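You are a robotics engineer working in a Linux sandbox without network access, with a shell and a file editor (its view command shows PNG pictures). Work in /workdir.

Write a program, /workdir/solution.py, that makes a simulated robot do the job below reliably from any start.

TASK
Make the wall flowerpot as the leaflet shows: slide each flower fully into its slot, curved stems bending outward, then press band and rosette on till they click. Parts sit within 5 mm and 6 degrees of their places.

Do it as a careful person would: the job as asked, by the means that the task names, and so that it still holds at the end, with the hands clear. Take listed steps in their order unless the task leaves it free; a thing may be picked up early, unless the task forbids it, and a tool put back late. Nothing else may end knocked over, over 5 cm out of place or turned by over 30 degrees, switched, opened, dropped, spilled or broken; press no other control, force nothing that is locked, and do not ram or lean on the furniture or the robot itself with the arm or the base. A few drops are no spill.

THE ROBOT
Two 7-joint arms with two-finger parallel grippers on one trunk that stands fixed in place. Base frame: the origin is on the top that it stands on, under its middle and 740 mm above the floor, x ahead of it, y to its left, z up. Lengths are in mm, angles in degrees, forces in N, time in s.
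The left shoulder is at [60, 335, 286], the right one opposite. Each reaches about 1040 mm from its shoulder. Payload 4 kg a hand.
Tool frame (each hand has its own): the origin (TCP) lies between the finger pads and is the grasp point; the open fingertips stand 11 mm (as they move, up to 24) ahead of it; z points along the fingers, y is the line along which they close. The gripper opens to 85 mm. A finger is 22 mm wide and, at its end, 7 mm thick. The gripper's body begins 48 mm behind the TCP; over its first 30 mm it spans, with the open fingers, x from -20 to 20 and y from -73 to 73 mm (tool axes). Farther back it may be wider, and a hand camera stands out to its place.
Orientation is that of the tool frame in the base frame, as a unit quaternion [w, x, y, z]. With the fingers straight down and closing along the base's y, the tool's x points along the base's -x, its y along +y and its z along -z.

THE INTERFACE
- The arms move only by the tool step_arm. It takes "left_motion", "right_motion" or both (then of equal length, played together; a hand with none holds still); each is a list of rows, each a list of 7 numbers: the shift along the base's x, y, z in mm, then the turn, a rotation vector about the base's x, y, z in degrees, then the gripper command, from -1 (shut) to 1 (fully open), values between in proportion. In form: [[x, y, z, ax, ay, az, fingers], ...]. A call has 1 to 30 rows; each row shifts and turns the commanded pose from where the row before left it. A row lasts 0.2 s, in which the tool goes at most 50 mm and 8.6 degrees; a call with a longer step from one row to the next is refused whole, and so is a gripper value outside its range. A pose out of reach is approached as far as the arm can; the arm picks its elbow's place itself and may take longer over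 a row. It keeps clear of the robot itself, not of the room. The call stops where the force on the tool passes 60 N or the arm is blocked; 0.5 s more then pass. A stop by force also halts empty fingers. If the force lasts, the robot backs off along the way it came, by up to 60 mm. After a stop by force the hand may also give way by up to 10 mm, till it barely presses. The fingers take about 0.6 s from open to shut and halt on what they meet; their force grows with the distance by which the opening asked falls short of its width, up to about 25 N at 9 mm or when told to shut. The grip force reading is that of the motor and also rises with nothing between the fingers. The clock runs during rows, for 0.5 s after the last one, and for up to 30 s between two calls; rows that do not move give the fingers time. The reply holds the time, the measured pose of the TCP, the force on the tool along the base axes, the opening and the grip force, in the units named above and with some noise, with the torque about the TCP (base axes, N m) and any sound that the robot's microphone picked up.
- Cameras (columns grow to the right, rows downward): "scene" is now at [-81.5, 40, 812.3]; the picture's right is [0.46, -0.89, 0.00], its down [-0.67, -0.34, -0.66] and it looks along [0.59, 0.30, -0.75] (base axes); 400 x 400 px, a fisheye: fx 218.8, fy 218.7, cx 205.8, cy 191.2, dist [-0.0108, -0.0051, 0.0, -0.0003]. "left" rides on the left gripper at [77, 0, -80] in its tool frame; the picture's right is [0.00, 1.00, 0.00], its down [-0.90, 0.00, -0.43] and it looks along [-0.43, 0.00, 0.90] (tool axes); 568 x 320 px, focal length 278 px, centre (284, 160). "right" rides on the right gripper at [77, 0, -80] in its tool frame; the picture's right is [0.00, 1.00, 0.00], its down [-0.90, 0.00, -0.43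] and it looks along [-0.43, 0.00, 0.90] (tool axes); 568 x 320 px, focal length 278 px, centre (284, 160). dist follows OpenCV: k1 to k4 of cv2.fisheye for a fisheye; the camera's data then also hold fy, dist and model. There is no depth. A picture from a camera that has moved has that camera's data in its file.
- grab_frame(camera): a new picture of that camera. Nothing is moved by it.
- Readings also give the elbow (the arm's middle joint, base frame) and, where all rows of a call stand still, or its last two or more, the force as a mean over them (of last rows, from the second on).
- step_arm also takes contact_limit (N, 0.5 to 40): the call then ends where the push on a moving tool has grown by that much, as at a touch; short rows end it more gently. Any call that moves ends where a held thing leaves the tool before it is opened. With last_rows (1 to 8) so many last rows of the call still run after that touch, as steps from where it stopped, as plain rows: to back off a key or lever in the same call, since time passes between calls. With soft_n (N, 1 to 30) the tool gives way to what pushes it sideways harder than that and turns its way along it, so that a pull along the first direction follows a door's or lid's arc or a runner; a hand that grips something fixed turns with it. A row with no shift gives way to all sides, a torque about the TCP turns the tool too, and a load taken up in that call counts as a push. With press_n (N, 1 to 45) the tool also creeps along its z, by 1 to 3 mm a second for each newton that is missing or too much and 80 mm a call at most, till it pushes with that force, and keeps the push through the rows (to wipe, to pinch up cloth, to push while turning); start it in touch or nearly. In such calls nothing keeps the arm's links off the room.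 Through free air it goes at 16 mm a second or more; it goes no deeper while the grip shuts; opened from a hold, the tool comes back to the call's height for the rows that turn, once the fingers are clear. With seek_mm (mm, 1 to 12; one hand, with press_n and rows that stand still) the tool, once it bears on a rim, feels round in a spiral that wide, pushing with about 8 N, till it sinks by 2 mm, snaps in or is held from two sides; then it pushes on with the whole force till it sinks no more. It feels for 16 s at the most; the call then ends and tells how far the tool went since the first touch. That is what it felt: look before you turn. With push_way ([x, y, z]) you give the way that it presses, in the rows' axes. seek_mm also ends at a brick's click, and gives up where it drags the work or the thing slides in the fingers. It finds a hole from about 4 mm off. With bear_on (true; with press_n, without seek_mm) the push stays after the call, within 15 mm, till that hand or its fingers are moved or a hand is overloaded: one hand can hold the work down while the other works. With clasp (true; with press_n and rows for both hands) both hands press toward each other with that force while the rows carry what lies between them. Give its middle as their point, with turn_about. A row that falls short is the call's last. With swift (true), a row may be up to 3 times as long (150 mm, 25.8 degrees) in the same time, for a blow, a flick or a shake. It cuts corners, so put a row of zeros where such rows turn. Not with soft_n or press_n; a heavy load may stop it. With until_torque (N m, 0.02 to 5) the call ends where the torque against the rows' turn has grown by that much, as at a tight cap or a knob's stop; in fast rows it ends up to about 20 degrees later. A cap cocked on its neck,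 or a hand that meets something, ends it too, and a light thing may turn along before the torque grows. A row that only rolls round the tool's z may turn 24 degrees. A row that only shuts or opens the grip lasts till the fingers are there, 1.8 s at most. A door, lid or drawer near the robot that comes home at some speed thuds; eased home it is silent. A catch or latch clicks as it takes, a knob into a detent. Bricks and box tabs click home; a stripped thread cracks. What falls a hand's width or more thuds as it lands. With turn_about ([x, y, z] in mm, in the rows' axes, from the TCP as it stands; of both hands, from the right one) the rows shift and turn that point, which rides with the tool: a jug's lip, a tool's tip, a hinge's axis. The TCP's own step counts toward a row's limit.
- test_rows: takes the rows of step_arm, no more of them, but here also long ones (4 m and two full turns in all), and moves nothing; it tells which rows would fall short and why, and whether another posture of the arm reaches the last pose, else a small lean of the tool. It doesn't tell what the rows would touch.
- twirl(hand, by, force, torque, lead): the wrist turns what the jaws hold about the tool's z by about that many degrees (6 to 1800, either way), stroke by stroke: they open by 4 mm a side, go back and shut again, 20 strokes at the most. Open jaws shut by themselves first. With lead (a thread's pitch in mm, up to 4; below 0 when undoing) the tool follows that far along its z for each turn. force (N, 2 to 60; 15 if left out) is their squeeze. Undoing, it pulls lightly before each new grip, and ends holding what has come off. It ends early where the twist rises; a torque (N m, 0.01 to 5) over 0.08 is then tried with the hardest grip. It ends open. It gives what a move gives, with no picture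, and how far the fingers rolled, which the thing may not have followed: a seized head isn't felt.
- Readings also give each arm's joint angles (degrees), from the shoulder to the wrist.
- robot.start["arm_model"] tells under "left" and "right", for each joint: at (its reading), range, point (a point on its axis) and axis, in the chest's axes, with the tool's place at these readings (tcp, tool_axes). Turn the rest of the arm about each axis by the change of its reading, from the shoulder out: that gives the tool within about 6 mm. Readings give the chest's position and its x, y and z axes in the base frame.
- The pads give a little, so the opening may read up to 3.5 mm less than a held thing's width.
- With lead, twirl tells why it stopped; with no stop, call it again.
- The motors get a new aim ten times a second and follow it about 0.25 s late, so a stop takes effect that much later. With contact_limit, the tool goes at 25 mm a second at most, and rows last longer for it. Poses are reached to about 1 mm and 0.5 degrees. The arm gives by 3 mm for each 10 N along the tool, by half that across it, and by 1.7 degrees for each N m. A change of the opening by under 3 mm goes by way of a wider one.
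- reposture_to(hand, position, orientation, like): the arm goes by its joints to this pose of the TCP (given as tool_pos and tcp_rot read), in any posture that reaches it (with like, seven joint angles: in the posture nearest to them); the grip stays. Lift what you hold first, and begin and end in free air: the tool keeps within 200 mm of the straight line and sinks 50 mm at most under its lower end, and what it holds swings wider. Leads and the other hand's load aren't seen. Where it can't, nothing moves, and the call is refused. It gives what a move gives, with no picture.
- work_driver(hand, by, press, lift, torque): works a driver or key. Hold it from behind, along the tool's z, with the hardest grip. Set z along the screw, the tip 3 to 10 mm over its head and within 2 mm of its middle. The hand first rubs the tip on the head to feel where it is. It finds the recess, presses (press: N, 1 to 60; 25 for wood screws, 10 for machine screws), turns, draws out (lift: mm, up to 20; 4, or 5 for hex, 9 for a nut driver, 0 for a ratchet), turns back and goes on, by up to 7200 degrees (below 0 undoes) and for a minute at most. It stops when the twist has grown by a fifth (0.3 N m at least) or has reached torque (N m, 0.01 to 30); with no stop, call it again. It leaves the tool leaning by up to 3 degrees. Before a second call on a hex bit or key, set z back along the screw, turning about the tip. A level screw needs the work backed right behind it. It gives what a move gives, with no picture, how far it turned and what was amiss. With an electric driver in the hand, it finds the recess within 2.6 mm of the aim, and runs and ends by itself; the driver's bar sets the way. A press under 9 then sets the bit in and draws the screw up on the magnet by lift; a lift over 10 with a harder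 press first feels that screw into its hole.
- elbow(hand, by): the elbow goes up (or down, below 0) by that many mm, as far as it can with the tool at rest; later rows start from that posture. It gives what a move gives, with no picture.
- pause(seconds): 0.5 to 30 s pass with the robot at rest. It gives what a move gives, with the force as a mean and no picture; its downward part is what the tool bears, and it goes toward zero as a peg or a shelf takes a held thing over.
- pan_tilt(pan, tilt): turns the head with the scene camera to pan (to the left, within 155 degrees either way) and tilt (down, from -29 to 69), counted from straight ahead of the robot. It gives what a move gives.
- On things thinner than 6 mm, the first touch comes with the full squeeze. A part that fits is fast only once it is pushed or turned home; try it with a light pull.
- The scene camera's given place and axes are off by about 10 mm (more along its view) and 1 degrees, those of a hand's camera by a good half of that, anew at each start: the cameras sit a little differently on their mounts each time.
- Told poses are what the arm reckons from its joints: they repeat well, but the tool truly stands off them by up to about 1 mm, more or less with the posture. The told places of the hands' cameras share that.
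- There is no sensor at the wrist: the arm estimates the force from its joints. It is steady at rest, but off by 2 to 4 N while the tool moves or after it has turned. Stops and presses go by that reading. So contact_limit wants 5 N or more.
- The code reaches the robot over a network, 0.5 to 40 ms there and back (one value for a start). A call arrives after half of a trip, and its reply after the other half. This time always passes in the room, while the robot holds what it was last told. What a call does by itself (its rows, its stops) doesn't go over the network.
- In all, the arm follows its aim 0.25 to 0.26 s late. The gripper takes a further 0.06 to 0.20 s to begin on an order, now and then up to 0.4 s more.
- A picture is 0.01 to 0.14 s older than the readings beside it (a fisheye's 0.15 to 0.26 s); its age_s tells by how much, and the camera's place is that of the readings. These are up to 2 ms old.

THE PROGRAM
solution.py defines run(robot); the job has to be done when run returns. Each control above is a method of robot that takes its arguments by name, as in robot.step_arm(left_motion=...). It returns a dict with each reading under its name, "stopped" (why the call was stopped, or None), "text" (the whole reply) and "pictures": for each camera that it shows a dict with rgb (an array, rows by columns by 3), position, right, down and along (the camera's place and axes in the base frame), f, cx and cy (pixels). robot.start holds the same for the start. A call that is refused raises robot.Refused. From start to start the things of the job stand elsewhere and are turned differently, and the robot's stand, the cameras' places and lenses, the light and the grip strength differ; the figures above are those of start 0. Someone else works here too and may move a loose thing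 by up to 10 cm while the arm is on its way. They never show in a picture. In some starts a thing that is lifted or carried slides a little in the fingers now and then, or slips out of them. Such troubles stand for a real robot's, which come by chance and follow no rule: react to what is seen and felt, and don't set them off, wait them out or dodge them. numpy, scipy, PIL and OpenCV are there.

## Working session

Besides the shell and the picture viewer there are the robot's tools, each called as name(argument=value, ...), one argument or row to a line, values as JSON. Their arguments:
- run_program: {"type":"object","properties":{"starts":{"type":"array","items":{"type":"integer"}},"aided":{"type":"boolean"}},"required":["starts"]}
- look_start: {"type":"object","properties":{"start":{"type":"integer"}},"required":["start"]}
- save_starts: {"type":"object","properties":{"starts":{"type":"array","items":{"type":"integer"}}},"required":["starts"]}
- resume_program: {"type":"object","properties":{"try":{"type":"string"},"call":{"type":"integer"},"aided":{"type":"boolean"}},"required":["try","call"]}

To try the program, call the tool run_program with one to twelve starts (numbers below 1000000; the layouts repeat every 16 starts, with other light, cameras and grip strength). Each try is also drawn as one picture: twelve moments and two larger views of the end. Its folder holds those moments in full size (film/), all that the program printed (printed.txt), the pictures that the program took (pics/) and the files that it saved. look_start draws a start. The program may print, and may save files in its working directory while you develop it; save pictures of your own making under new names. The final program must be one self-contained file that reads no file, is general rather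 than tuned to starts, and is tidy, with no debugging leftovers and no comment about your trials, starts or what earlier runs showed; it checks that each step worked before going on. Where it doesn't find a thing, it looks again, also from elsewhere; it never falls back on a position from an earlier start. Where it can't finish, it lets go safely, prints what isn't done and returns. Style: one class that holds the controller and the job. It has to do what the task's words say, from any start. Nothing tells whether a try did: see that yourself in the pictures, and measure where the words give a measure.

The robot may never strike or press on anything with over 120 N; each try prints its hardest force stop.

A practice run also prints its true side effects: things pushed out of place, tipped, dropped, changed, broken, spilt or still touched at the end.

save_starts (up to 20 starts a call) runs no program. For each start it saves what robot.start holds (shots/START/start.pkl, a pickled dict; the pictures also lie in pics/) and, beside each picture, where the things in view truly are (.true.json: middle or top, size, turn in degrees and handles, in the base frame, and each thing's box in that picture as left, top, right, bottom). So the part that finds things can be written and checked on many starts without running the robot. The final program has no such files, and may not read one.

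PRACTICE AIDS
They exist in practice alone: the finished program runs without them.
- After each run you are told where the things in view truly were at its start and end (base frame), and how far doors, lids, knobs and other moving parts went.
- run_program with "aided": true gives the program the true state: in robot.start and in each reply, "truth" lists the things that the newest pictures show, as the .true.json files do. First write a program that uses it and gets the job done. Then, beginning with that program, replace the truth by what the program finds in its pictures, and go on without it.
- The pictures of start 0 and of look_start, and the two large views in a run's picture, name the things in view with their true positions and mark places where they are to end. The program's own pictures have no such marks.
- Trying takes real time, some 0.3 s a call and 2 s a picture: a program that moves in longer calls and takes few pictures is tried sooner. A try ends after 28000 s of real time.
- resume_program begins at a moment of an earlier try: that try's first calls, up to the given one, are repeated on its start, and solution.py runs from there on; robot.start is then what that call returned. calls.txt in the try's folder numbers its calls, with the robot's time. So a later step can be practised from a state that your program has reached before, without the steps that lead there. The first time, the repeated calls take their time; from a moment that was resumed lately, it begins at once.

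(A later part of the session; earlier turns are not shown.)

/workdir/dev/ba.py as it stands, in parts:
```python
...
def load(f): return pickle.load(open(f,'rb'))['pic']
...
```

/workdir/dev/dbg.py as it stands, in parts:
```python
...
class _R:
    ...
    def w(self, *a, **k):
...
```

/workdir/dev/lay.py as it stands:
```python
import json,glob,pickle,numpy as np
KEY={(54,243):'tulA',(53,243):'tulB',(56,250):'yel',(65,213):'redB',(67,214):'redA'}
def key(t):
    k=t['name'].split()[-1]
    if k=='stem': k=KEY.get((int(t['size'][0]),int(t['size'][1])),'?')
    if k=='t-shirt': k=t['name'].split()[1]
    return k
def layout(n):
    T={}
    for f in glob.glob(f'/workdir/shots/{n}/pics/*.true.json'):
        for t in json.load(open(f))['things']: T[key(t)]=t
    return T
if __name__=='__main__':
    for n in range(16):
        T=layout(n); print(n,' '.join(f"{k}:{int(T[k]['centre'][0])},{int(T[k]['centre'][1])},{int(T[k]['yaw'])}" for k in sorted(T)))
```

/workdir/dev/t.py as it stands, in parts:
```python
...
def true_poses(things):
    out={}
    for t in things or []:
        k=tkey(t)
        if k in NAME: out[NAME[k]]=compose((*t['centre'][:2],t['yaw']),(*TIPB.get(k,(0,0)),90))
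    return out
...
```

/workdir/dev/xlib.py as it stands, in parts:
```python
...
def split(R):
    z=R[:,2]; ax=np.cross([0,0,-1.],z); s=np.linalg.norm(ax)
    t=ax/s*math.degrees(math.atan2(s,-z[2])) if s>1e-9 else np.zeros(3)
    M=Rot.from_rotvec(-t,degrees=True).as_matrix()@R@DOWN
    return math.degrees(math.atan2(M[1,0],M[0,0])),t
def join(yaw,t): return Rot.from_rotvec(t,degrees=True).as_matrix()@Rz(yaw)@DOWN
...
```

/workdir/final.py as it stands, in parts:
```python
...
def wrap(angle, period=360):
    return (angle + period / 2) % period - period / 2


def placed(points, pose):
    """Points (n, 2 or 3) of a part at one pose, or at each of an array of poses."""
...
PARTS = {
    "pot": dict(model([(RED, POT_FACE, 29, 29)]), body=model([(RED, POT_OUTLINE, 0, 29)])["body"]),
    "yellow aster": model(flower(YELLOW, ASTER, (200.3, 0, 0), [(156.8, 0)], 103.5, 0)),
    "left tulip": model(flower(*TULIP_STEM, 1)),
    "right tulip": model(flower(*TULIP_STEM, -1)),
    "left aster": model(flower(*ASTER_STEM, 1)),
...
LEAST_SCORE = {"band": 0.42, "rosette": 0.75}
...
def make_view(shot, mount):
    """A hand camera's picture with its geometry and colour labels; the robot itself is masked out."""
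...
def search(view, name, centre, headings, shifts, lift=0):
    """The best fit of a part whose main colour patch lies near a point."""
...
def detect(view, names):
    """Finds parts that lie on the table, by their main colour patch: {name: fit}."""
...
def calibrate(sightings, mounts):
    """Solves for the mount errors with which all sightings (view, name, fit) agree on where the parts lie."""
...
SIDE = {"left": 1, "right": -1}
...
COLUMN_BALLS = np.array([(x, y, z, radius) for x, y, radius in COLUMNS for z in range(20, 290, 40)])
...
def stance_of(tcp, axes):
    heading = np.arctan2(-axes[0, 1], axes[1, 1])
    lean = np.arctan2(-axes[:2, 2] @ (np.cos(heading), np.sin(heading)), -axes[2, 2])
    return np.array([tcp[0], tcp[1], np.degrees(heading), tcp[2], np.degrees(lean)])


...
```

View /tmp/m1.png

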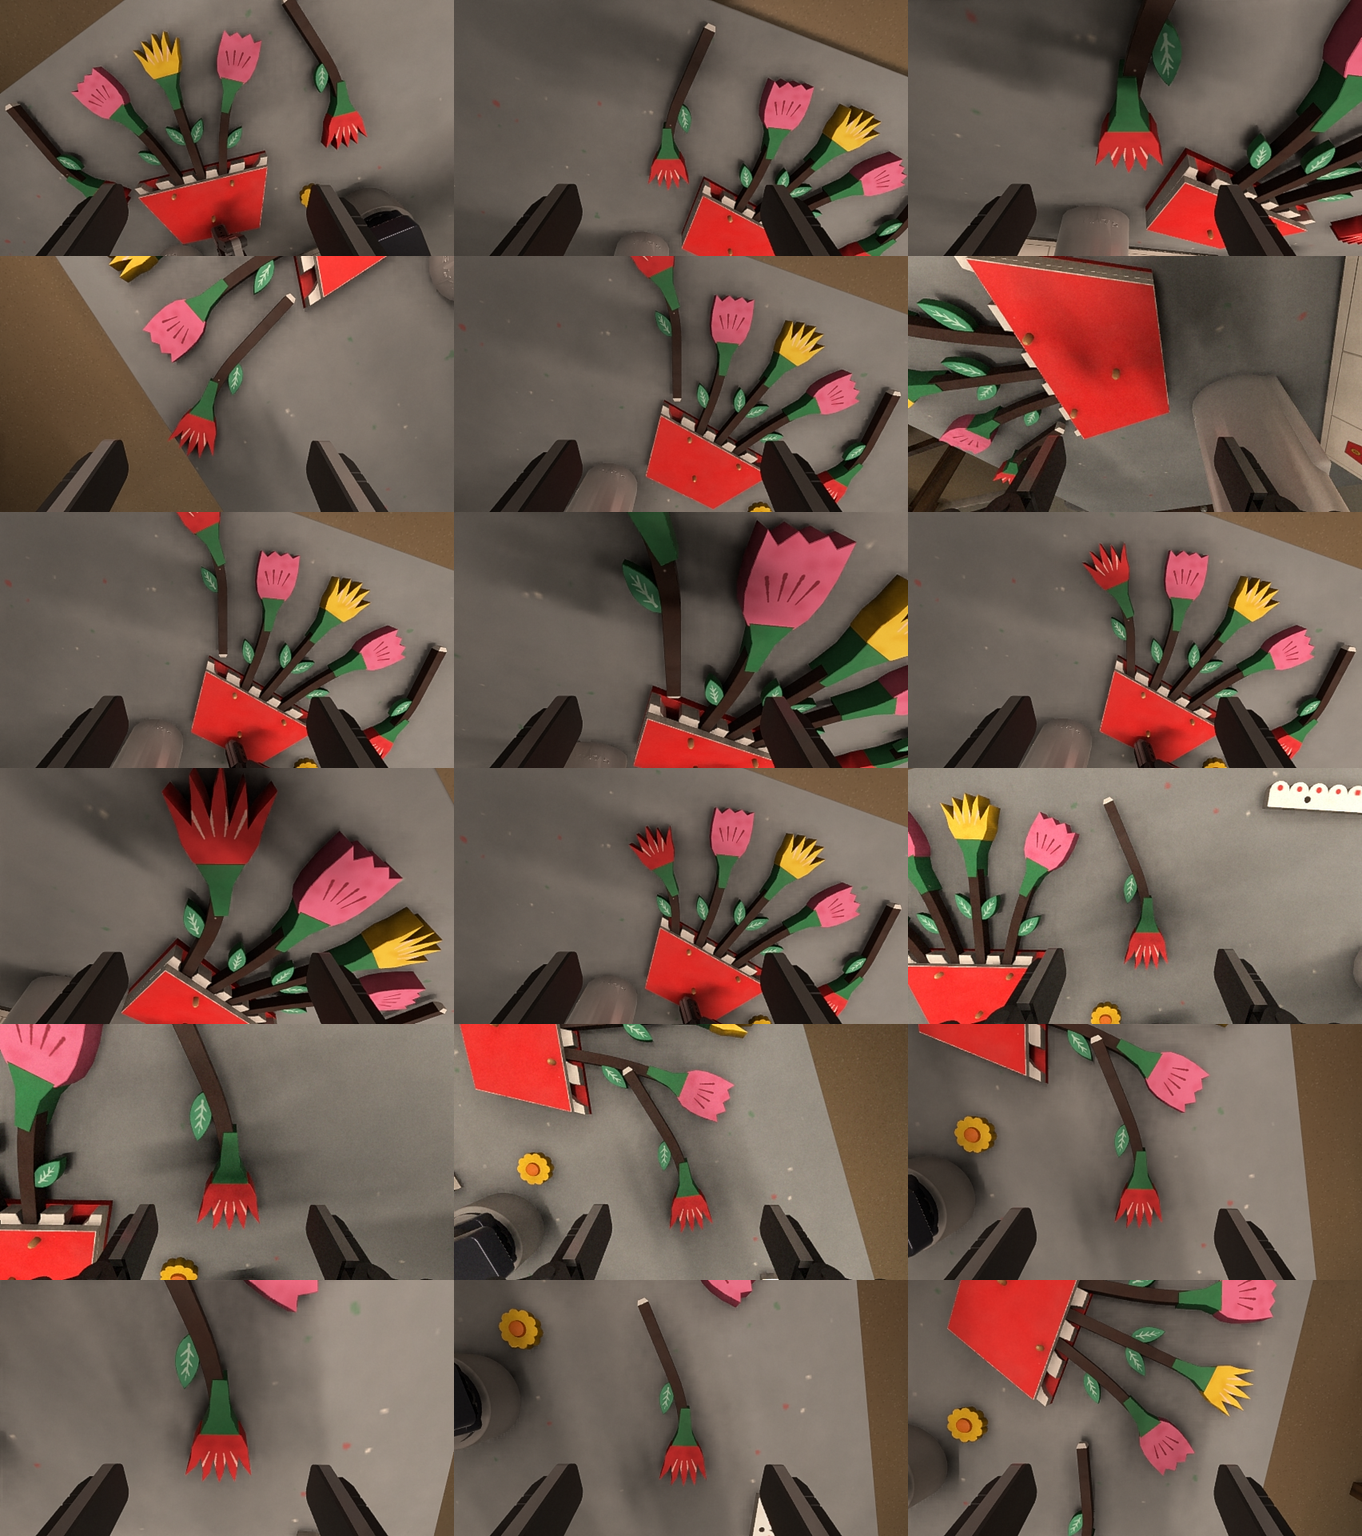

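run_program(
  starts=[226,229,225,224],
  aided=true,
)

```text
start 226: the program ran to its end; ended at 1004 s after 493 calls; force stops 0; side effects: none; picture: runs/050_start226/film.png
truly, at the start (base frame, mm): slotted flowerpot middle [347.0, 164.0, 19.0], turned 81.0 degrees; aster stem middle [322.0, 332.0, 11.0], turned 85.0 degrees; tulip stem middle [301.0, -102.0, 11.0], turned 89.0 degrees; aster stem middle [201.0, 546.0, 11.0], turned 99.0 degrees; tulip stem middle [278.0, 445.0, 11.0], turned 85.0 degrees; aster stem middle [246.0, -9.0, 11.0], turned 98.0 degrees; scalloped rim band middle [287.0, -286.0, 6.0], turned 72.0 degrees; foam rosette middle [195.0, 150.0, 8.0], turned -37.0 degrees
truly, at the end (base frame, mm): slotted flowerpot middle [162.0, 207.0, 19.0], turned -105.0 degrees; aster stem middle [257.0, 303.0, 11.0], turned -73.0 degrees; tulip stem middle [288.0, 247.0, 11.0], turned -90.0 degrees; aster stem middle [284.0, 174.0, 11.0], turned -105.0 degrees; tulip stem middle [249.0, 108.0, 11.0], turned -122.0 degrees; aster stem middle [194.0, 75.0, 11.0], turned -138.0 degrees; scalloped rim band middle [193.0, 199.0, 35.0], turned -105.0 degrees; foam rosette middle [144.0, 212.0, 37.0], turned -69.0 degrees; folded white t-shirt middle [301.0, -525.0, 30.0], turned 91.0 degrees; folded blue t-shirt middle [306.0, -519.0, 10.0], turned 89.0 degrees
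Setback: the right aster has slipped out of the fingers
The flowerpot is finished.

start 229: the program ran to its end; ended at 1011 s after 520 calls; force stops 0; side effects: none; picture: runs/050_start229/film.png
truly, at the start (base frame, mm): slotted flowerpot middle [267.0, 480.0, 19.0], turned -176.0 degrees; aster stem middle [177.0, 629.0, 11.0], turned 77.0 degrees; tulip stem middle [162.0, 111.0, 11.0], turned 93.0 degrees; aster stem middle [155.0, 872.0, 11.0], turned 88.0 degrees; tulip stem middle [239.0, 751.0, 11.0], turned 101.0 degrees; aster stem middle [137.0, 223.0, 11.0], turned 88.0 degrees; scalloped rim band middle [159.0, -45.0, 6.0], turned 146.0 degrees; foam rosette middle [307.0, 353.0, 8.0], turned -146.0 degrees; folded white t-shirt middle [251.0, -275.0, 30.0], turned 91.0 degrees; folded blue t-shirt middle [256.0, -269.0, 10.0], turned 89.0 degrees
truly, at the end (base frame, mm): slotted flowerpot middle [190.0, 550.0, 19.0], turned 7.0 degrees; aster stem middle [65.0, 601.0, 11.0], turned 39.0 degrees; tulip stem middle [106.0, 651.0, 11.0], turned 22.0 degrees; aster stem middle [174.0, 676.0, 11.0], turned 7.0 degrees; tulip stem middle [247.0, 669.0, 11.0], turned -9.0 degrees; aster stem middle [299.0, 632.0, 11.0], turned -24.0 degrees; scalloped rim band middle [186.0, 582.0, 35.0], turned 7.0 degrees; foam rosette middle [192.0, 532.0, 37.0], turned -64.0 degrees
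The flowerpot is finished.

start 225: the program ran to its end; ended at 905 s after 460 calls; force stops 0; side effects: none; picture: runs/050_start225/film.png
truly, at the start (base frame, mm): slotted flowerpot middle [204.0, 542.0, 19.0], turned -11.0 degrees; aster stem middle [224.0, 710.0, 11.0], turned 115.0 degrees; tulip stem middle [304.0, 250.0, 11.0], turned 86.0 degrees; aster stem middle [306.0, 999.0, 11.0], turned 85.0 degrees; tulip stem middle [253.0, 888.0, 11.0], turned 88.0 degrees; aster stem middle [250.0, 381.0, 11.0], turned 72.0 degrees; scalloped rim band middle [184.0, 115.0, 6.0], turned -52.0 degrees; foam rosette middle [412.0, 513.0, 8.0], turned -143.0 degrees; folded white t-shirt middle [301.0, -125.0, 30.0], turned 91.0 degrees; folded blue t-shirt middle [306.0, -119.0, 10.0], turned 89.0 degrees
truly, at the end (base frame, mm): slotted flowerpot middle [304.0, 531.0, 19.0], turned 14.0 degrees; aster stem middle [174.0, 567.0, 11.0], turned 47.0 degrees; tulip stem middle [208.0, 621.0, 11.0], turned 30.0 degrees; aster stem middle [273.0, 654.0, 11.0], turned 14.0 degrees; tulip stem middle [347.0, 656.0, 11.0], turned -1.0 degrees; aster stem middle [404.0, 624.0, 11.0], turned -18.0 degrees; scalloped rim band middle [297.0, 563.0, 35.0], turned 14.0 degrees; foam rosette middle [309.0, 513.0, 37.0], turned -22.0 degrees; leaflet middle [-96.0, 680.0, 133.0], turned 82.0 degrees
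The flowerpot is finished.

start 224: the program ran to its end; ended at 1046 s after 523 calls; force stops 0; side effects: none; picture: runs/050_start224/film.png
truly, at the start (base frame, mm): slotted flowerpot middle [338.0, 402.0, 19.0], turned -101.0 degrees; aster stem middle [163.0, 484.0, 11.0], turned 16.0 degrees; tulip stem middle [255.0, 77.0, 11.0], turned 91.0 degrees; aster stem middle [219.0, 803.0, 11.0], turned 84.0 degrees; tulip stem middle [265.0, 688.0, 11.0], turned 93.0 degrees; aster stem middle [177.0, 194.0, 11.0], turned 78.0 degrees; scalloped rim band middle [190.0, -67.0, 6.0], turned 123.0 degrees; foam rosette middle [303.0, -6.0, 8.0], turned 7.0 degrees
truly, at the end (base frame, mm): slotted flowerpot middle [313.0, 535.0, 19.0], turned 21.0 degrees; aster stem middle [179.0, 555.0, 11.0], turned 54.0 degrees; tulip stem middle [206.0, 612.0, 11.0], turned 37.0 degrees; aster stem middle [266.0, 653.0, 11.0], turned 21.0 degrees; tulip stem middle [341.0, 664.0, 11.0], turned 5.0 degrees; aster stem middle [401.0, 639.0, 11.0], turned -12.0 degrees; scalloped rim band middle [302.0, 566.0, 35.0], turned 21.0 degrees; foam rosette middle [319.0, 518.0, 37.0], turned 129.0 degrees
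Setback: the yellow aster is not between the fingers
The flowerpot is finished.
```

```bash
cd /workdir && cat src/b_vision.py; cat dev/t.py
```

```text
# ---------------------------------------------------------------- vision

LEAST_SCORE = {"band": 0.42, "rosette": 0.75}


def aimed(view, mount):
    """The view with the error of the camera's mount (shift, rotation vector) taken into account."""
    eye, axes = view["told"]
    return dict(view, eye=eye + axes @ mount[:3],
                axes=axes @ Rotation.from_rotvec(mount[3:], degrees=True).as_matrix())


def project(view, points):
    local = (points - view["eye"]) @ view["axes"]
    return local[..., :2] / np.maximum(local[..., 2:], 1) * view["f"] + view["centre"]


def unproject(view, pixels, height):
    """Where the rays through pixels meet a level plane."""
    rays = np.c_[(pixels - view["centre"]) / view["f"], np.ones(len(pixels))] @ view["axes"].T
    return view["eye"] + rays * ((height - view["eye"][2]) / np.minimum(rays[:, 2], -0.05))[:, None]


def label_at(view, pixels):
    rows, columns = view["label"].shape
    u, v = np.rint(pixels[..., 0]).astype(int), np.rint(pixels[..., 1]).astype(int)
    inside = (u >= 0) & (u < columns) & (v >= 0) & (v < rows)
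    return np.where(inside, view["label"][np.clip(v, 0, rows - 1), np.clip(u, 0, columns - 1)], HIDDEN)


def colour_labels(rgb, pixels_per_mm):
    """Names each pixel's colour, with the grey of the table as the neutral point."""
    log = np.log(rgb + 6)
    a, b, light = log[..., 0] - log[..., 1], log[..., 2] - log[..., 1], log[..., 1]
    grey = (np.abs(a - 0.02) < 0.13) & (np.abs(b + 0.08) < 0.11) & (light > 3.9)
    a0, b0, light0 = [np.median(c[grey]) for c in (a, b, light)] if grey.sum() > 3000 else (0.02, -0.08, 4.6)
    hue, saturation = np.degrees(np.arctan2(b - b0, a - a0)), np.hypot(a - a0, b - b0)

    def relief(operation, size):
        return cv2.morphologyEx(light, operation, np.ones((int(size * pixels_per_mm) | 1,) * 2, np.uint8))

    label = np.full(light.shape, OTHER, np.uint8)
    label[(saturation < 0.08) & (np.abs(light - light0 + 0.2) < 0.5)] = TABLE
    label[(relief(cv2.MORPH_BLACKHAT, 14) > 0.55) & (saturation < 0.7)] = BLACK
    label[(hue > -55) & (hue < -8) & (saturation > 0.13) & (saturation < 0.7) & (light < light0 - 0.2)] = BROWN
    label[(relief(cv2.MORPH_TOPHAT, 50) > 0.25) & (saturation < 0.3) & (light > light0 + 0.15)] = WHITE
    for colour, low, high, least in ((RED, -20, 9, 0.5), (PINK, 9, 40, 0.35), (YELLOW, -105, -69, 0.6),
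                                     (ORANGE, -69, -40, 0.75), (GREEN, -180, -120, 0.2)):
        label[(hue > low) & (hue <= high) & (saturation > least)] = colour
    return label


def fingertips(opening):
    """How far the fingertips stand ahead of the TCP."""
    return 24.2 - 13.2 * (opening / 85) ** 2.4


def hiding(view, solids):
    """The view with all that lies behind some convex solids (arrays of points) marked as hidden."""
    label = view["label"].copy()
    for points in solids:
        if ((points - view["eye"]) @ view["axes"][:, 2]).min() > 10:
            cv2.fillConvexPoly(label, cv2.convexHull(np.rint(project(view, points)).astype(np.int32)), HIDDEN)
    return dict(view, label=label)


def make_view(shot, mount):
    """A hand camera's picture with its geometry and colour labels; the robot itself is masked out."""
    picture, (tcp, tool), opening = shot["picture"], shot["tool"], shot["opening"]
    axes = Rotation.from_matrix(np.array([picture[k] for k in ("right", "down", "along")]).T).as_matrix()
    view = aimed({"hand": shot["hand"], "told": (np.array(picture["position"], float), axes), "f": picture["f"],
                  "centre": np.array([picture["cx"], picture["cy"]]) - 0.5,
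                  "rgb": cv2.GaussianBlur(picture["rgb"].astype(np.float32), (0, 0), 0.7)}, mount)
    view["label"] = colour_labels(view["rgb"], view["f"] * -axes[2, 2] / (view["eye"][2] - 20))
    inner, tip = opening / 2 - 1, fingertips(opening) + 1
    pad = [(x, y, z) for x in (-12, 12) for y, z in ((inner, tip), (inner + 9, tip), (inner, tip - 60),
                                                     (inner + 17, tip - 25), (inner + 24, tip - 60))]
    links = [(x, y, z) for x in (-20, 20) for y, z in ((inner + 4, tip - 42), (inner + 25, tip - 42),
                                                       (5, -60), (70, -60))]
    fingers = [tcp + (np.array(corners) * (1, side, 1)) @ tool.T for corners in (pad, links) for side in (1, -1)]
    sphere = unit(lattice(*[(-1, -0.4, 0.4, 1)] * 3))
    return hiding(view, fingers + [ball[:3] + ball[3] * sphere for ball in shot["robot"]])


def agreement(view, name, poses, lift=0):
    """For each pose: how well the part's colours agree with the picture, and how much of it is in view."""
    part = PARTS[name]
    found = label_at(view, project(view, placed(part["spots"][:, :3] + (0, 0, lift), poses)))
    found = np.where((found == BROWN) & (part["spots"][:, 3] == BLACK), BLACK, found)
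    seen = (found != HIDDEN) @ part["weight"]
    hits = (found == part["spots"][:, 3]) @ part["weight"]
    around = label_at(view, project(view, placed(part["halo"][:, :3] + (0, 0, lift), poses)))
    spill = (around == part["halo"][:, 3]).sum(-1) / np.maximum((around != HIDDEN).sum(-1), 10)
    total = part["weight"].sum()
    return hits / (0.8 * seen + 0.2 * total) - 0.5 * spill, seen / total


def find_edges(view, name, pose, reach, lift=0):
    """Looks across the part's outline for its edges. Rows: pixel, model point, normal, height."""
    rim = PARTS[name]["rim"]
    points, normals = placed(rim[:, :2], pose), placed(rim[:, 2:4], (0, 0, pose[2]))
    facing = ((view["eye"][:2] - points) * normals).sum(1) > 0
    height = np.where(facing, rim[:, 4], rim[:, 5]) + lift
    usable = ~np.isnan(height)
    rim, points, normals, height = rim[usable], points[usable], normals[usable], height[usable]
    pixels = project(view, np.c_[points, height])
    across = (project(view, np.c_[points + normals[:, ::-1] * (-1, 1), height]) - pixels)[:, ::-1] * (1, -1)
    across /= np.maximum(np.linalg.norm(across, axis=1, keepdims=True), 1e-6)
    scale = ((project(view, np.c_[points + normals, height]) - pixels) * across).sum(1)
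    across *= np.sign(scale)[:, None]
    span = np.maximum(reach * np.abs(scale), 2.0)
    steps = np.arange(-np.ceil(min(span.max(), 40)) - 3, np.ceil(min(span.max(), 40)) + 3.1, 0.5)
    line = (pixels[:, None] + steps[:, None] * across[:, None]).astype(np.float32)
    profile = cv2.remap(view["rgb"], line[..., 0], line[..., 1], cv2.INTER_LINEAR, borderMode=cv2.BORDER_REPLICATE)
    slope = np.linalg.norm(np.roll(profile, -2, 1) - np.roll(profile, 2, 1), axis=2)
    found = label_at(view, line)
    found = np.where((found == BROWN) & (rim[:, 6:] == BLACK), BLACK, found)
    inner, outer = np.roll(found, 4, 1), np.roll(found, -4, 1)
    good = ((inner == rim[:, 6:]) & (outer != rim[:, 6:]) & (outer != HIDDEN) & (np.abs(steps) <= span[:, None])
            & (slope >= np.roll(slope, 1, 1)) & (slope > np.roll(slope, -1, 1)) & (slope > 10))
    best = (good * slope * np.exp(-(steps / span[:, None]) ** 2)).argmax(1)
    k = np.flatnonzero(good.any(1))
    before, peak, after = (slope[k, best[k] + d] for d in (-1, 0, 1))
    offset = steps[best[k]] + 0.25 * (before - after) / (before - 2 * peak + after)
    return np.c_[pixels[k] + offset[:, None] * across[k], rim[k, :4], height[k]]


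def edge_errors(view, edges, pose):
    """Distance of each found edge from the model's, and its derivative by the pose."""
    seen = unproject(view, edges[:, :2], edges[:, 6])[:, :2]
    points, normals = placed(edges[:, 2:4], pose), placed(edges[:, 4:6], (0, 0, pose[2]))
    turn = np.radians(edges[:, 2] * edges[:, 5] - edges[:, 3] * edges[:, 4])
    return ((seen - points) * normals).sum(1), np.c_[normals, turn]


def refine(view, name, pose, lift=0, reaches=(6, 3, 1.5, 1.5)):
    """Fits a part's outline to the picture, starting from a pose near the true one."""
    pose, spread = np.array(pose, float), np.inf
    for reach in reaches:
        edges = find_edges(view, name, pose, reach, lift)
        if len(edges) < 12:
            break
        for _ in range(3):
            errors, slopes = edge_errors(view, edges, pose)
            weighted = slopes.T / (1 + (errors / (0.3 * reach)) ** 2)
            inverse = np.linalg.inv(weighted @ slopes + np.diag([0.05, 0.05, 0.01]))
            pose += inverse @ weighted @ errors
        distance = np.linalg.norm(view["eye"] - (*compose(pose, (*PARTS[name]["anchor"], 0))[:2], lift))
        spread = np.sqrt(inverse[0, 0] + inverse[1, 1]) * distance / view["f"]
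    score, seen = agreement(view, name, pose, lift)
    return {"pose": pose, "score": score, "seen": seen, "spread": spread, "edges": edges}


def search(view, name, centre, headings, shifts, lift=0):
    """The best fit of a part whose main colour patch lies near a point."""
    anchor = (*-PARTS[name]["anchor"], 0)
    tried = lattice(centre[0] + shifts, centre[1] + shifts, headings)
    best = tried[agreement(view, name, compose(tried, anchor), lift)[0].argmax()]
    tried = best + lattice(np.arange(-3, 4, 1.5), np.arange(-3, 4, 1.5), np.arange(-3, 4, 1.5))
    scores = agreement(view, name, compose(tried, anchor), lift)[0]
    return refine(view, name, compose(tried[scores > scores.max() - 0.02].mean(0), anchor), lift)


def lies_on_table(view, contour):
    """Whether there is bare table around a colour patch, as there is not around those printed on the leaflet."""
    ring = np.zeros_like(view["label"])
    cv2.drawContours(ring, [contour], 0, 1, 25)
    cv2.drawContours(ring, [contour], 0, 0, cv2.FILLED)
    around = view["label"][ring > 0]
    return (around == TABLE).sum() > 0.15 * (around != HIDDEN).sum()


def detect(view, names):
    """Finds parts that lie on the table, by their main colour patch: {name: fit}."""
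    fits = {}
    for colour in {PARTS[name]["colour"] for name in names}:
        mask = np.isin(view["label"], (YELLOW, ORANGE) if colour == YELLOW else colour).astype(np.uint8)
        for contour in cv2.findContours(mask, cv2.RETR_EXTERNAL, cv2.CHAIN_APPROX_SIMPLE)[0]:
            if cv2.contourArea(contour) < 40 or not lies_on_table(view, contour):
                continue
            rivals = []
            for name in (n for n in names if PARTS[n]["colour"] == colour):
                outline = unproject(view, contour[:, 0].astype(float), PARTS[name]["top"])
                moments = cv2.moments(outline[:, :2].astype(np.float32))
                if 0.4 < moments["m00"] / PARTS[name]["area"] < 2.4:
                    centre = np.array([moments["m10"], moments["m01"]]) / moments["m00"]
                    headings = np.arange(0, 36 if name == "rosette" else 360, 4)
                    shifts = np.arange(-16, 17, 8) if name == "pot" else np.arange(-5, 6, 5)
                    rivals.append((search(view, name, centre, headings, shifts), name))
            if rivals:
                fit, name = max(rivals, key=lambda rival: rival[0]["score"])
                if fit["score"] > fits.get(name, {"score": 0.3})["score"]:
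                    fits[name] = fit
    return fits


def best_poses(sightings):
    """For each part, its pose in the best of the sightings (view, name, fit)."""
    ranked = sorted(sightings, key=lambda sighting: sighting[2]["score"] - 0.1 * sighting[2]["spread"])
    return {name: fit["pose"] for _, name, fit in ranked}


def calibrate(sightings, mounts):
    """Solves for the mount errors with which all sightings (view, name, fit) agree on where the parts lie."""
    poses, tracks = [], []
    for view, name, fit in sorted(sightings, key=lambda sighting: sighting[2]["spread"]):
        same = [k for k, (other, pose) in enumerate(poses) if other == name and near(pose, fit["pose"], 40, 8)]
        if not same:
            poses.append((name, fit["pose"]))
        scale = view["f"] / np.linalg.norm(view["eye"] - (*fit["pose"][:2], 0))
        tracks.append((view, fit["edges"], same[0] if same else len(poses) - 1, scale))

    def errors(unknowns):
        mount = dict(zip(mounts, unknowns[:12].reshape(2, 6)))
        return [scale * edge_errors(aimed(view, mount[view["hand"]]), edges, unknowns[12:].reshape(-1, 3)[k])[0]
                for view, edges, k, scale in tracks]

    unknowns = np.concatenate([*mounts.values(), *(pose for _, pose in poses)])
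    for _ in range(2):
        unknowns = least_squares(lambda x: np.concatenate(errors(x) + [x[:12] * np.tile([0.3] * 3 + [3] * 3, 2)]),
                                 unknowns, loss="soft_l1", f_scale=0.4, max_nfev=30, ftol=1e-5).x
        misfit = np.array([np.median(np.abs(e)) for e in errors(unknowns)])
        tracks = [track for track, m in zip(tracks, misfit) if m < 3 * np.median(misfit) + 0.2]
    return dict(zip(mounts, unknowns[:12].reshape(2, 6)))


def follow(view, name, pose, lift=0):
    """The best fit of a part that is expected within some 15 mm and 10 degrees of a pose."""
    centre = placed([PARTS[name]["anchor"]], pose)[0]
    fits = [refine(view, name, pose, lift),
            search(view, name, centre, pose[2] + np.arange(-12, 13, 3), np.arange(-16, 17, 4), lift)]
    return fits[1] if fits[1]["score"] > fits[0]["score"] + 0.04 else fits[0]


def rummage(view, name, pose, others):
    """Roughly where a part lies that has fallen near a pose, maybe onto the others (name, pose, height)."""
    label = view["label"].copy()
    for other, place, height in others:
        within = hiding(view, [solid(other, place, height)])["label"] == HIDDEN
        label[within & np.isin(label, PARTS[other]["spots"][:, 3])] = HIDDEN
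    middle, shifts = PARTS[name]["body"].mean(0), np.arange(-120, 121, 10)
    x, y = placed([middle], pose)[0]
    tried = compose(lattice(x + shifts, y + shifts, np.arange(0, PERIOD.get(name, 360), 6)), (*-middle, 0))
    scores = [agreement(dict(view, label=label), name, batch, 15)[0] for batch in np.array_split(tried, 30)]
    return tried[np.concatenate(scores).argmax()]


def is_sound(fit):
    return fit["score"] > 0.5 and fit["seen"] > 0.2 and fit["spread"] < 1.5
import sys,glob,pickle,time,os,types
sys.path.insert(0,'/workdir/dev')
for f in sorted(glob.glob('/workdir/src/[a-d]_*.py')): exec(compile(open(f).read(),f,'exec'))
np.set_printoptions(suppress=True,linewidth=200,precision=2)
NAME={'yel':'yellow aster','tulA':'left tulip','tulB':'right tulip','redB':'left aster','redA':'right aster','flowerpot':'pot','band':'band','rosette':'rosette'}
TIPB={'yel':(0,-125),'redB':(26.5,-106.5),'redA':(-27.5,-107),'tulA':(19.3,-121.5),'tulB':(-19.1,-121.5),'band':(0,3)}
from lay import key as tkey
def true_poses(things):
    out={}
    for t in things or []:
        k=tkey(t)
        if k in NAME: out[NAME[k]]=compose((*t['centre'][:2],t['yaw']),(*TIPB.get(k,(0,0)),90))
    return out
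def q2R(q): return Rotation.from_quat([*q[1:],q[0]]).as_matrix()
def loadv(f,mount=None,hand=None):
    d=pickle.load(open(f,'rb'))
    if 'shot' in d: shot=d['shot']
    else:
        s=d['state']; p=d['pic']; h=hand or min(('left','right'),key=lambda h:np.linalg.norm(np.subtract(s[h+'_tool_pos'],p['position'])))
        B=[COLUMN_BALLS]+[np.c_[np.linspace(shoulder(k),s[k+'_elbow'],7),np.full(7,56)] for k in SIDE]
        shot=dict(hand=h,picture=p,tool=(np.array(s[h+'_tool_pos']),q2R(s[h+'_tcp_rot'])),opening=s[h+'_opening'],robot=np.vstack(B))
    if mount is None: mount=d.get('mount',np.zeros(6))
    if isinstance(mount,dict): mount=mount[shot['hand']]
    v=make_view(shot,mount); v['truth']=true_poses(d.get('truth')); v['d']=d; return v
PAL=np.array([(0,0,90),(120,120,120),(255,0,0),(255,100,200),(255,230,0),(255,130,0),(0,200,0),(130,70,20),(255,255,255),(0,0,0),(0,90,90)],np.uint8)
def draw(v,fits={},lab=True,s=1):
    im=(255*(v['rgb']/255)**.7).astype(np.uint8); im=cv2.resize(im,None,fx=s,fy=s,interpolation=cv2.INTER_CUBIC)
    hid=cv2.resize((v['label']==HIDDEN).astype(np.uint8),None,fx=s,fy=s,interpolation=0); im[cv2.morphologyEx(hid,cv2.MORPH_GRADIENT,np.ones((2,2)))>0]=(0,160,160)
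    for n,f in fits.items():
        e=f['edges']; err=edge_errors(v,e,f['pose'])[0] if len(e) else []
        for (x,y),r in zip((e[:,:2]+.5)*s,err): cv2.circle(im,(int(x),int(y)),0 if s<2 else 1,(0,255,255) if abs(r)<.7 else (255,0,255),-1)
        x,y=project(v,np.r_[f['pose'][:2],15])*s
        cv2.putText(im,f"{n[:7]} {f['score']:.2f}",(int(np.clip(x,0,480*s)),int(np.clip(y,10,315*s))),0,.4,(255,255,0))
    return np.hstack([im,cv2.resize(PAL[v['label']],None,fx=s,fy=s,interpolation=0)]) if lab else im
def sheet(ims,cols,out='/tmp/m.png'):
    ims=list(ims); ims+=[ims[0]*0]*(-len(ims)%cols)
    cv2.imwrite(out,np.vstack([np.hstack(ims[i:i+cols]) for i in range(0,len(ims),cols)])[:,:,::-1])
COL={RED:(220,0,0),PINK:(255,100,200),YELLOW:(220,190,0),WHITE:(0,150,255)}
def plot(table,poses,site=None,s=.3,txt='',extra=()):
    h=(table['room']<0).sum(0); im=np.stack([np.where(h>0,200-h*12,255)]*3,-1).astype(np.uint8)
    im=cv2.resize(im,None,fx=10*s,fy=10*s,interpolation=0); P=lambda p:(int((p[1]-CORNER[1]+5)*s),int((p[0]-CORNER[0]+5)*s))
    cv2.line(im,P((table['edge'],-900)),P((table['edge'],table['end'])),(0,0,0))
    if site is not None:
        for n in ('pot',*SLOTS):
            for p in work_zone(site,n): cv2.circle(im,P(p),0,(120,220,120),-1)
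    for n,q in poses.items():
        for p in placed(PARTS[n]['body'],q): cv2.circle(im,P(p),0,COL[PARTS[n]['colour']],-1)
    for p in extra: cv2.circle(im,P(p),1,(0,0,255),-1)
    im=np.ascontiguousarray(im[int(60*s):int(720*s),int(350*s):int(2020*s)][::-1,::-1]); cv2.putText(im,txt,(3,12),0,.4,(0,0,200)); im[-1]=0; im[:,-1]=0; return im
```

```bash
cd /workdir && cat > dev/off.py <<'EOF'
# offline measuring of a clean run's saved pictures: off.py run first [last]
exec(open('/workdir/dev/t.py').read())
import json
from PIL import Image
def shots_of(run):
    out={}
    for f in sorted(glob.glob(f'/workdir/runs/{run}/pics/*.json')):
        b=os.path.basename(f)[:-5]; k,h=b.split('_')
        if h not in SIDE: continue
        p=json.load(open(f)); p['rgb']=np.array(Image.open(f[:-5]+'.png').convert('RGB'))
        R=np.array([p['right'],p['down'],p['along']]).T@np.linalg.inv(np.array([(0,1,0),(-.902,0,-.431),(-.431,0,.902)]).T)
        R=Rotation.from_matrix(R).as_matrix()
        out[int(k)]=dict(hand=h,picture=p,tool=(np.array(p['position'])-R@(77,0,-80),R),opening=85,robot=COLUMN_BALLS)
    return out
def sightings(shots,m):
    vs=[make_view(s,m[s['hand']]) for s in shots]
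    return [(v,n,f) for v in vs for n,f in detect(v,list(PARTS)).items() if f['seen']>.6 and f['score']>LEAST_SCORE.get(n,.65)]
def mounts_of(S):
    m={h:np.zeros(6) for h in SIDE}; first=[s for k,s in S.items() if k>0][:14]
    for _ in range(2): m=calibrate([s for s in sightings(first,m) if s[1]!='rosette' and s[2]['score']>.7],m)
    return m
if __name__=='__main__':
    S=shots_of(sys.argv[1]); m=mounts_of(S); print(m)
    for k,s in S.items():
        if int(sys.argv[2])<=k<=int((sys.argv+[9999])[3]):
            v=make_view(s,m[s['hand']]); d=detect(v,list(PARTS))
            print(k,s['hand'][0],stance_of(*s['tool']).round(),*[f"{''.join(w[0] for w in n.split())}{f['pose'].round(1)} {f['score']:.2f}/{f['seen']:.1f}" for n,f in sorted(d.items())])
EOF
python dev/off.py 049_start226 286 399 | cut -c1-260 | tr -s ' '; python dev/off.py 049_start229 90 | cut -c1-260 | tr -s ' '
```

```text
{'left': array([ 4.25, -1.76, 12.33, 0.32, 0.07, -0.27]), 'right': array([-0.63, -4.53, -9.16, 0.47, -0.65, 0.07])}
286 l [288. 100. 149. 229. 5.] lt[163.6 223.8 -1.9] 0.79/1.0 p[160.1 202.4 -16.1] 0.96/1.0 ra[ 357.3 -20.7 -171.7] 0.91/1.0 rt[153.5 184.3 -31.5] 0.92/1.0 ya[160.7 202.4 -16.4] 0.89/1.0
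292 l [ 350. 360. -162. 195. 0.] b[ 252.8 37.6 -163. ] 0.31/0.6 la[431.6 348.5 175. ] 0.99/1.0 lt[164.2 220.3 -0.6] 0.82/1.0 p[161.5 202.2 -15.2] 0.87/0.7 rt[150.4 179.7 -29.7] 0.69/0.6 ya[160. 199.4 -15.4] 0.63/0.6
294 l [ 284. 351. -162. 89. -20.] b[-55. 392.3 -75.3] 0.43/0.5 la[431. 348.4 175. ] 0.93/0.8 p[164. 220.2 -15.3] 0.68/0.6
310 l [369. 320. 60. 178. 15.] la[251.8 267.1 17. ] 1.00/1.0 lt[164.6 219.9 -0.5] 0.94/0.8 ra[243.6 93.1 112. ] 0.54/0.2 ya[380.9 -54.5 90.5] 0.44/0.2
312 l [ 313. 285. -163. 229. 5.] b[ 72.4 139.1 -142.8] 0.32/0.7 la[250.9 266.8 16.8] 0.96/0.9 lt[163.7 220.3 -0.8] 0.89/1.0 p[159.7 201.3 -14.9] 0.99/1.0 rt[151.4 180.9 -30.4] 0.73/0.8 r[87.7 65.2 12.4] 0.58/0.3 ya[160. 199.8 -15.7] 0.81/1.0
316 r [119. 204. 64. 115. -20.] b[382. 188. 93.5] 0.35/0.8 lt[160.6 224.2 -1.6] 0.79/1.0 p[158.5 202.8 -15.3] 0.99/1.0
322 l [ 313. 285. -163. 229. 5.] la[251. 266.6 16.9] 0.96/0.9 lt[163.7 221.5 -1. ] 0.89/1.0 p[160.1 201.9 -14.4] 0.94/1.0 rt[151.5 180.9 -30.5] 0.73/0.8 r[87.6 64.6 12.5] 0.58/0.3 ya[160.4 201. -16.1] 0.82/1.0
324 l [ 328. 288. -163. 89. -15.] b[257.3 54.2 4.8] 0.45/0.7 la[415.7 173.3 145.7] 0.34/1.0 lt[164.6 220.5 -0.4] 0.86/1.0 p[159. 203. -15.5] 0.87/0.6 ya[406.3 -46.7 97.9] 0.53/0.2
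336 l [ 313. 285. -163. 229. 5.] la[188.6 249. 16.6] 0.90/1.0 lt[163.4 221.9 -1.1] 0.90/1.0 p[160.3 203.1 -15.3] 0.95/1.0 rt[151.3 181.3 -30.5] 0.74/0.8 r[86.7 63.9 16.7] 0.56/0.3 ya[160.2 201.2 -16.1] 0.81/1.0
338 l [ 328. 302. -140. 88. -15.] b[377.2 33.5 163.4] 0.41/0.6 la[189.8 248.6 16.8] 0.91/1.0 lt[164.5 219.3 -0.1] 0.82/1.0 p[156.7 229.7 164.6] 0.82/0.6 rt[197.1 238.7 -42.2] 0.54/0.6 ya[158.6 192.4 -11.4] 0.62/0.9
350 l [ 312. 285. -163. 229. 5.] la[159.8 241.4 16.6] 0.83/1.0 lt[163.3 221.6 -1. ] 0.89/1.0 p[160.3 202.9 -15.2] 0.96/1.0 rt[151.2 181. -30.5] 0.73/0.8 ya[160.1 201. -16.1] 0.82/1.0
357 r [225. -25. 166. 178. 15.] b[ 296.8 -263.9 -17.9] 0.30/0.7 ra[ 356.2 -21.5 -171.5] 0.97/1.0 rt[152.8 183.3 -31.6] 0.92/1.0 r[79.1 58.8 14.3] 0.75/0.7 ya[160.1 202.8 -16.9] 0.78/1.0
359 r [204. -32. 166. 86. 0.] la[392.1 89. 166.5] 0.33/0.7 ra[ 356. -21.4 -171.4] 0.95/0.9 rt[152.8 182.5 -31.6] 0.79/0.9 r[80.8 57.9 1.4] 0.56/0.4
374 r [ 263. -1. -112. 178. 15.] p[144.3 187.2 -16.2] 0.68/0.6 ra[241.3 122. -80.6] 0.99/1.0 rt[143.6 190.8 -32.1] 0.90/1.0 r[80.2 59. 14.3] 0.89/1.0
377 l [ 249. -9. -103. 178. 15.] ra[243.5 121.6 -81. ] 0.98/1.0 rt[144.9 191. -32.3] 0.95/0.9 r[81.4 58.4 12.5] 0.89/1.0
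380 l [ 256. -27. -103. 98. 0.] ra[242.2 121.6 -80.7] 0.96/0.9
392 l [ 227. -73. -103. 179. 15.] ra[218.6 56.9 -80.7] 0.98/1.0 r[81. 58.2 14. ] 0.94/1.0
394 l [272. 95. -83. 178. 15.] lt[162.2 229.5 -3.3] 0.82/0.7 p[146.7 189.9 -16.8] 0.72/0.7 rt[144.3 191. -31.9] 0.93/1.0 r[81.6 59.8 14.2] 0.91/1.0 ya[161.9 205.7 -17.5] 0.91/1.0
397 r [265. 103. -39. 178. 15.] la[154.8 250.2 13.4] 0.84/0.9 lt[160.3 230.1 -3.6] 0.86/1.0 ra[217.6 58.7 -80.4] 0.81/0.7 rt[143. 191.6 -32. ] 0.92/1.0 r[80. 59.8 14.4] 0.97/1.0 ya[160.6 206.1 -17.5] 0.87/0.9
399 r [264. 111. -39. 87. 0.] b[411. 196. 146.5] 0.40/0.5 lt[161.2 229.9 -3.3] 0.88/0.8 ra[218.6 59.3 -80.9] 0.75/0.7 rt[143.7 191.7 -31.8] 0.97/0.9
{'left': array([ 0.55, 1.25, 6.19, -0.16, -0.18, 0.02]), 'right': array([ 0.68, 10.06, 4.04, 0.55, -0.7 , -0.39])}
97 l [ 358. 593. -101. 178. 15.] la[287.3 631.4 166.1] 0.91/0.9 rt[379.5 741.9 -94.3] 0.98/1.0
100 l [ 155. 649. -170. 178. 15.] la[286.8 631.9 166.4] 0.99/1.0 p[189.8 502.1 97.4] 0.92/0.9 ya[280.5 870.3 178.1] 0.87/1.0
102 l [ 137. 656. -170. 87. -0.] la[287.3 631.9 166.5] 0.96/0.8
116 l [-16. 662. 159. 196. 0.] la[ 38.7 599.8 135.7] 0.96/1.0 ya[280.4 870.9 178.5] 0.49/0.4
119 l [ 91. 861. -162. 168. 30.] ya[280.5 868.6 177.8] 0.95/1.0
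121 l [129. 876. 178. 90. -20.] ya[280.8 869.4 177.9] 0.91/0.8
136 l [161. 715. 98. 178. 15.] la[ 38.4 598.8 135.6] 0.82/0.8 ya[180.8 566.5 98. ] 0.96/1.0
138 l [174. 619. -82. 218. 15.] la[ 39.3 599.3 135.4] 0.92/0.9 p[189.6 502.1 97.9] 0.95/1.0 ra[150.8 736.4 -77.5] 0.35/1.0
142 r [197. 451. -82. 116. 35.] p[188.4 497.7 97.7] 1.00/1.0 rt[382.2 737.1 -95. ] 0.83/0.9
148 l [174. 619. -82. 218. 15.] la[ 39.3 599.3 135.4] 0.91/0.9 p[138.1 492. 98.4] 0.90/0.9 ra[158.3 728.2 -81.7] 0.36/1.0
154 r [191. 459. -62. 167. 30.] p[138. 485.1 97.7] 0.92/1.0 rt[382.8 735.8 -95.1] 0.82/0.7
158 l [155. 711. -2. 238. 15.] p[137.2 490.8 98. ] 0.99/1.0 r[306. 355.7 24.4] 0.65/0.6 ya[181. 567.1 98. ] 0.96/1.0
```

```bash
cd /workdir && cat > dev/jumps.py <<'EOF'
exec(open('/workdir/dev/t.py').read())
import re
for r in sorted(glob.glob('/workdir/runs/0[2-5]*')):
    if not os.path.exists(r+'/log.txt') or not os.path.exists(r+'/p000.pkl'): continue
    L=open(r+'/log.txt').read().split('\n'); last={}; held=set(); ntake=0; ctx=''; out=[]; clock=0
    for l in L:
        m=re.search(r'> (take|hold_pot) (left|right) (.*?) ?[\[{]',l)
        if m: ntake+=1; ctx=m.group(1)+' '+m.group(3); cur=m.group(3) if m.group(1)=='take' else None
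        m=re.search(r'\. \d+ \w+ [lr] ([\d.]+) .* op ([\d.]+)',l)
        if m:
            clock=float(m.group(1))
        if re.search(r'< carry True|> put_down|> press_on',l) or ('> push' in l): pass
        m=re.search(r'> (put_down|press_on|push (?:left|right)|aim_at_pegs) (.*?) \{',l)
        if m: held.add(m.group(2)); pend=m.group(2)
        m=re.search(r"the (.*?) has slipped",l)
        if m: held.add(m.group(1))
        m=re.search(r'pic (p\d+)',l)
        if m:
            try: T=true_poses(pickle.load(open(f'{r}/{m.group(1)}.pkl','rb')).get('truth'))
            except Exception: continue
            for n,p in T.items():
                c=placed([PARTS[n]['body'].mean(0)],p)[0]
                if n in last and n not in held:
                    d=np.hypot(*(c-last[n][0])); a=wrap(p[2]-last[n][1])
                    if d>18 and d<130 and not ctx.endswith('X'): out.append(f'   {clock:.0f}s take#{ntake} [{ctx}] {n} d={c-last[n][0]} |{d:.0f}| turn {a:.0f}')
                last[n]=(c,p[2])
                if n in held and not (ctx.endswith(n) and False): held.discard(n) if n in last and n!=globals().get('pend') else None
        if '> advance' in l: pend=None
    if out: print(os.path.basename(r)); print('\n'.join(out[:4]))
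EOF
timeout 550 python dev/jumps.py | head -90
```

```text
020_start0
   296s take#1 [take yellow aster] yellow aster d=[ 29. -58.] |65| turn 0
021_start0
   287s take#2 [take yellow aster] yellow aster d=[ 27. -56.] |62| turn 0
   382s take#5 [take left tulip] left tulip d=[ 40.63 -51.1 ] |65| turn 1
   488s take#9 [take right tulip] right tulip d=[  9.38 -60.8 ] |62| turn -1
   593s take#13 [take left aster] left aster d=[ 50.21 -37.3 ] |63| turn 2
023_start0
   1000s take#2 [hold_pot ] left tulip d=[12.16 13.7 ] |18| turn -6
024_start2
   291s take#6 [take left tulip] left tulip d=[-23.83  -3.66] |24| turn -1
   295s take#6 [take left tulip] left tulip d=[-51.27  -8.67] |52| turn -4
025_start3
   238s take#4 [take band] band d=[ 50.11 -13.88] |52| turn -3
026_start11
   923s take#26 [take rosette] rosette d=[25.13 54.92] |60| turn -25
026_start7
   183s take#3 [take left aster] left aster d=[ 26.77 -42.22] |50| turn 6
026_start9
   128s take#1 [take rosette] pot d=[-58.07 -56.04] |81| turn 1
027_start12
   214s take#3 [take right aster] right aster d=[-32.87  63.82] |72| turn 8
028_start18
   326s take#7 [take left tulip] left tulip d=[ 29.89 -98.43] |103| turn -18
028_start22
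   446s take#13 [take right tulip] right tulip d=[-41.19  -7.61] |42| turn -1
   447s take#13 [take right tulip] right tulip d=[-18.  -3.] |18| turn 0
030_start17
   182s take#3 [take yellow aster] yellow aster d=[-43.9   44.58] |63| turn 13
030_start19
   998s take#29 [take rosette] rosette d=[ 39.04 -10.01] |40| turn -7
030_start21
   735s take#22 [take right aster] left aster d=[-5.44 92.42] |93| turn 36
   735s take#22 [take right aster] left tulip d=[-44.07 104.62] |114| turn 37
030_start24
   128s take#1 [take left tulip] left tulip d=[ 36.26 -11.89] |38| turn -3
030_start25
   181s take#2 [take pot] pot d=[-19.13 -34.89] |40| turn 121
030_start27
   240s take#5 [take yellow aster] yellow aster d=[-13.74 -51.67] |53| turn -36
030_start29
   174s take#3 [take yellow aster] yellow aster d=[-71.9   -1.67] |72| turn 2
030_start30
   295s take#7 [take left tulip] left tulip d=[24.07  0.65] |24| turn -7
032_start21
   233s take#5 [take yellow aster] yellow aster d=[-11.83 -86.05] |87| turn -31
036_start103
   122s take#1 [take pot] pot d=[-9.97 55.07] |56| turn -1
   124s take#1 [take pot] pot d=[-6. 30.] |31| turn 0
036_start104
   421s take#11 [take left aster] left aster d=[29.54 68.7 ] |75| turn -12
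037_start106
   174s take#2 [take pot] pot d=[-39.   -14.34] |42| turn 75
037_start108
   536s take#14 [take right tulip] right tulip d=[ 0.45 80.31] |80| turn -11
037_start115
   213s take#3 [take pot] pot d=[-72.89   3.89] |73| turn 2
039_start106
   130s take#1 [take pot] pot d=[-29.08 101.02] |105| turn 1
040_start106
   130s take#1 [take pot] pot d=[-32. 107.] |112| turn 0
047_start214
   626s take#0 [] left aster d=[22. 11.] |25| turn 0
048_start218
   150s take#1 [take rosette] rosette d=[ 25.97 -82.02] |86| turn 5
050_start224
   217s take#3 [take yellow aster] yellow aster d=[-84.6  -40.65] |94| turn -7
050_start229
   250s take#5 [hold_pot ] left aster d=[-40.8 -47.9] |63| turn -5
```

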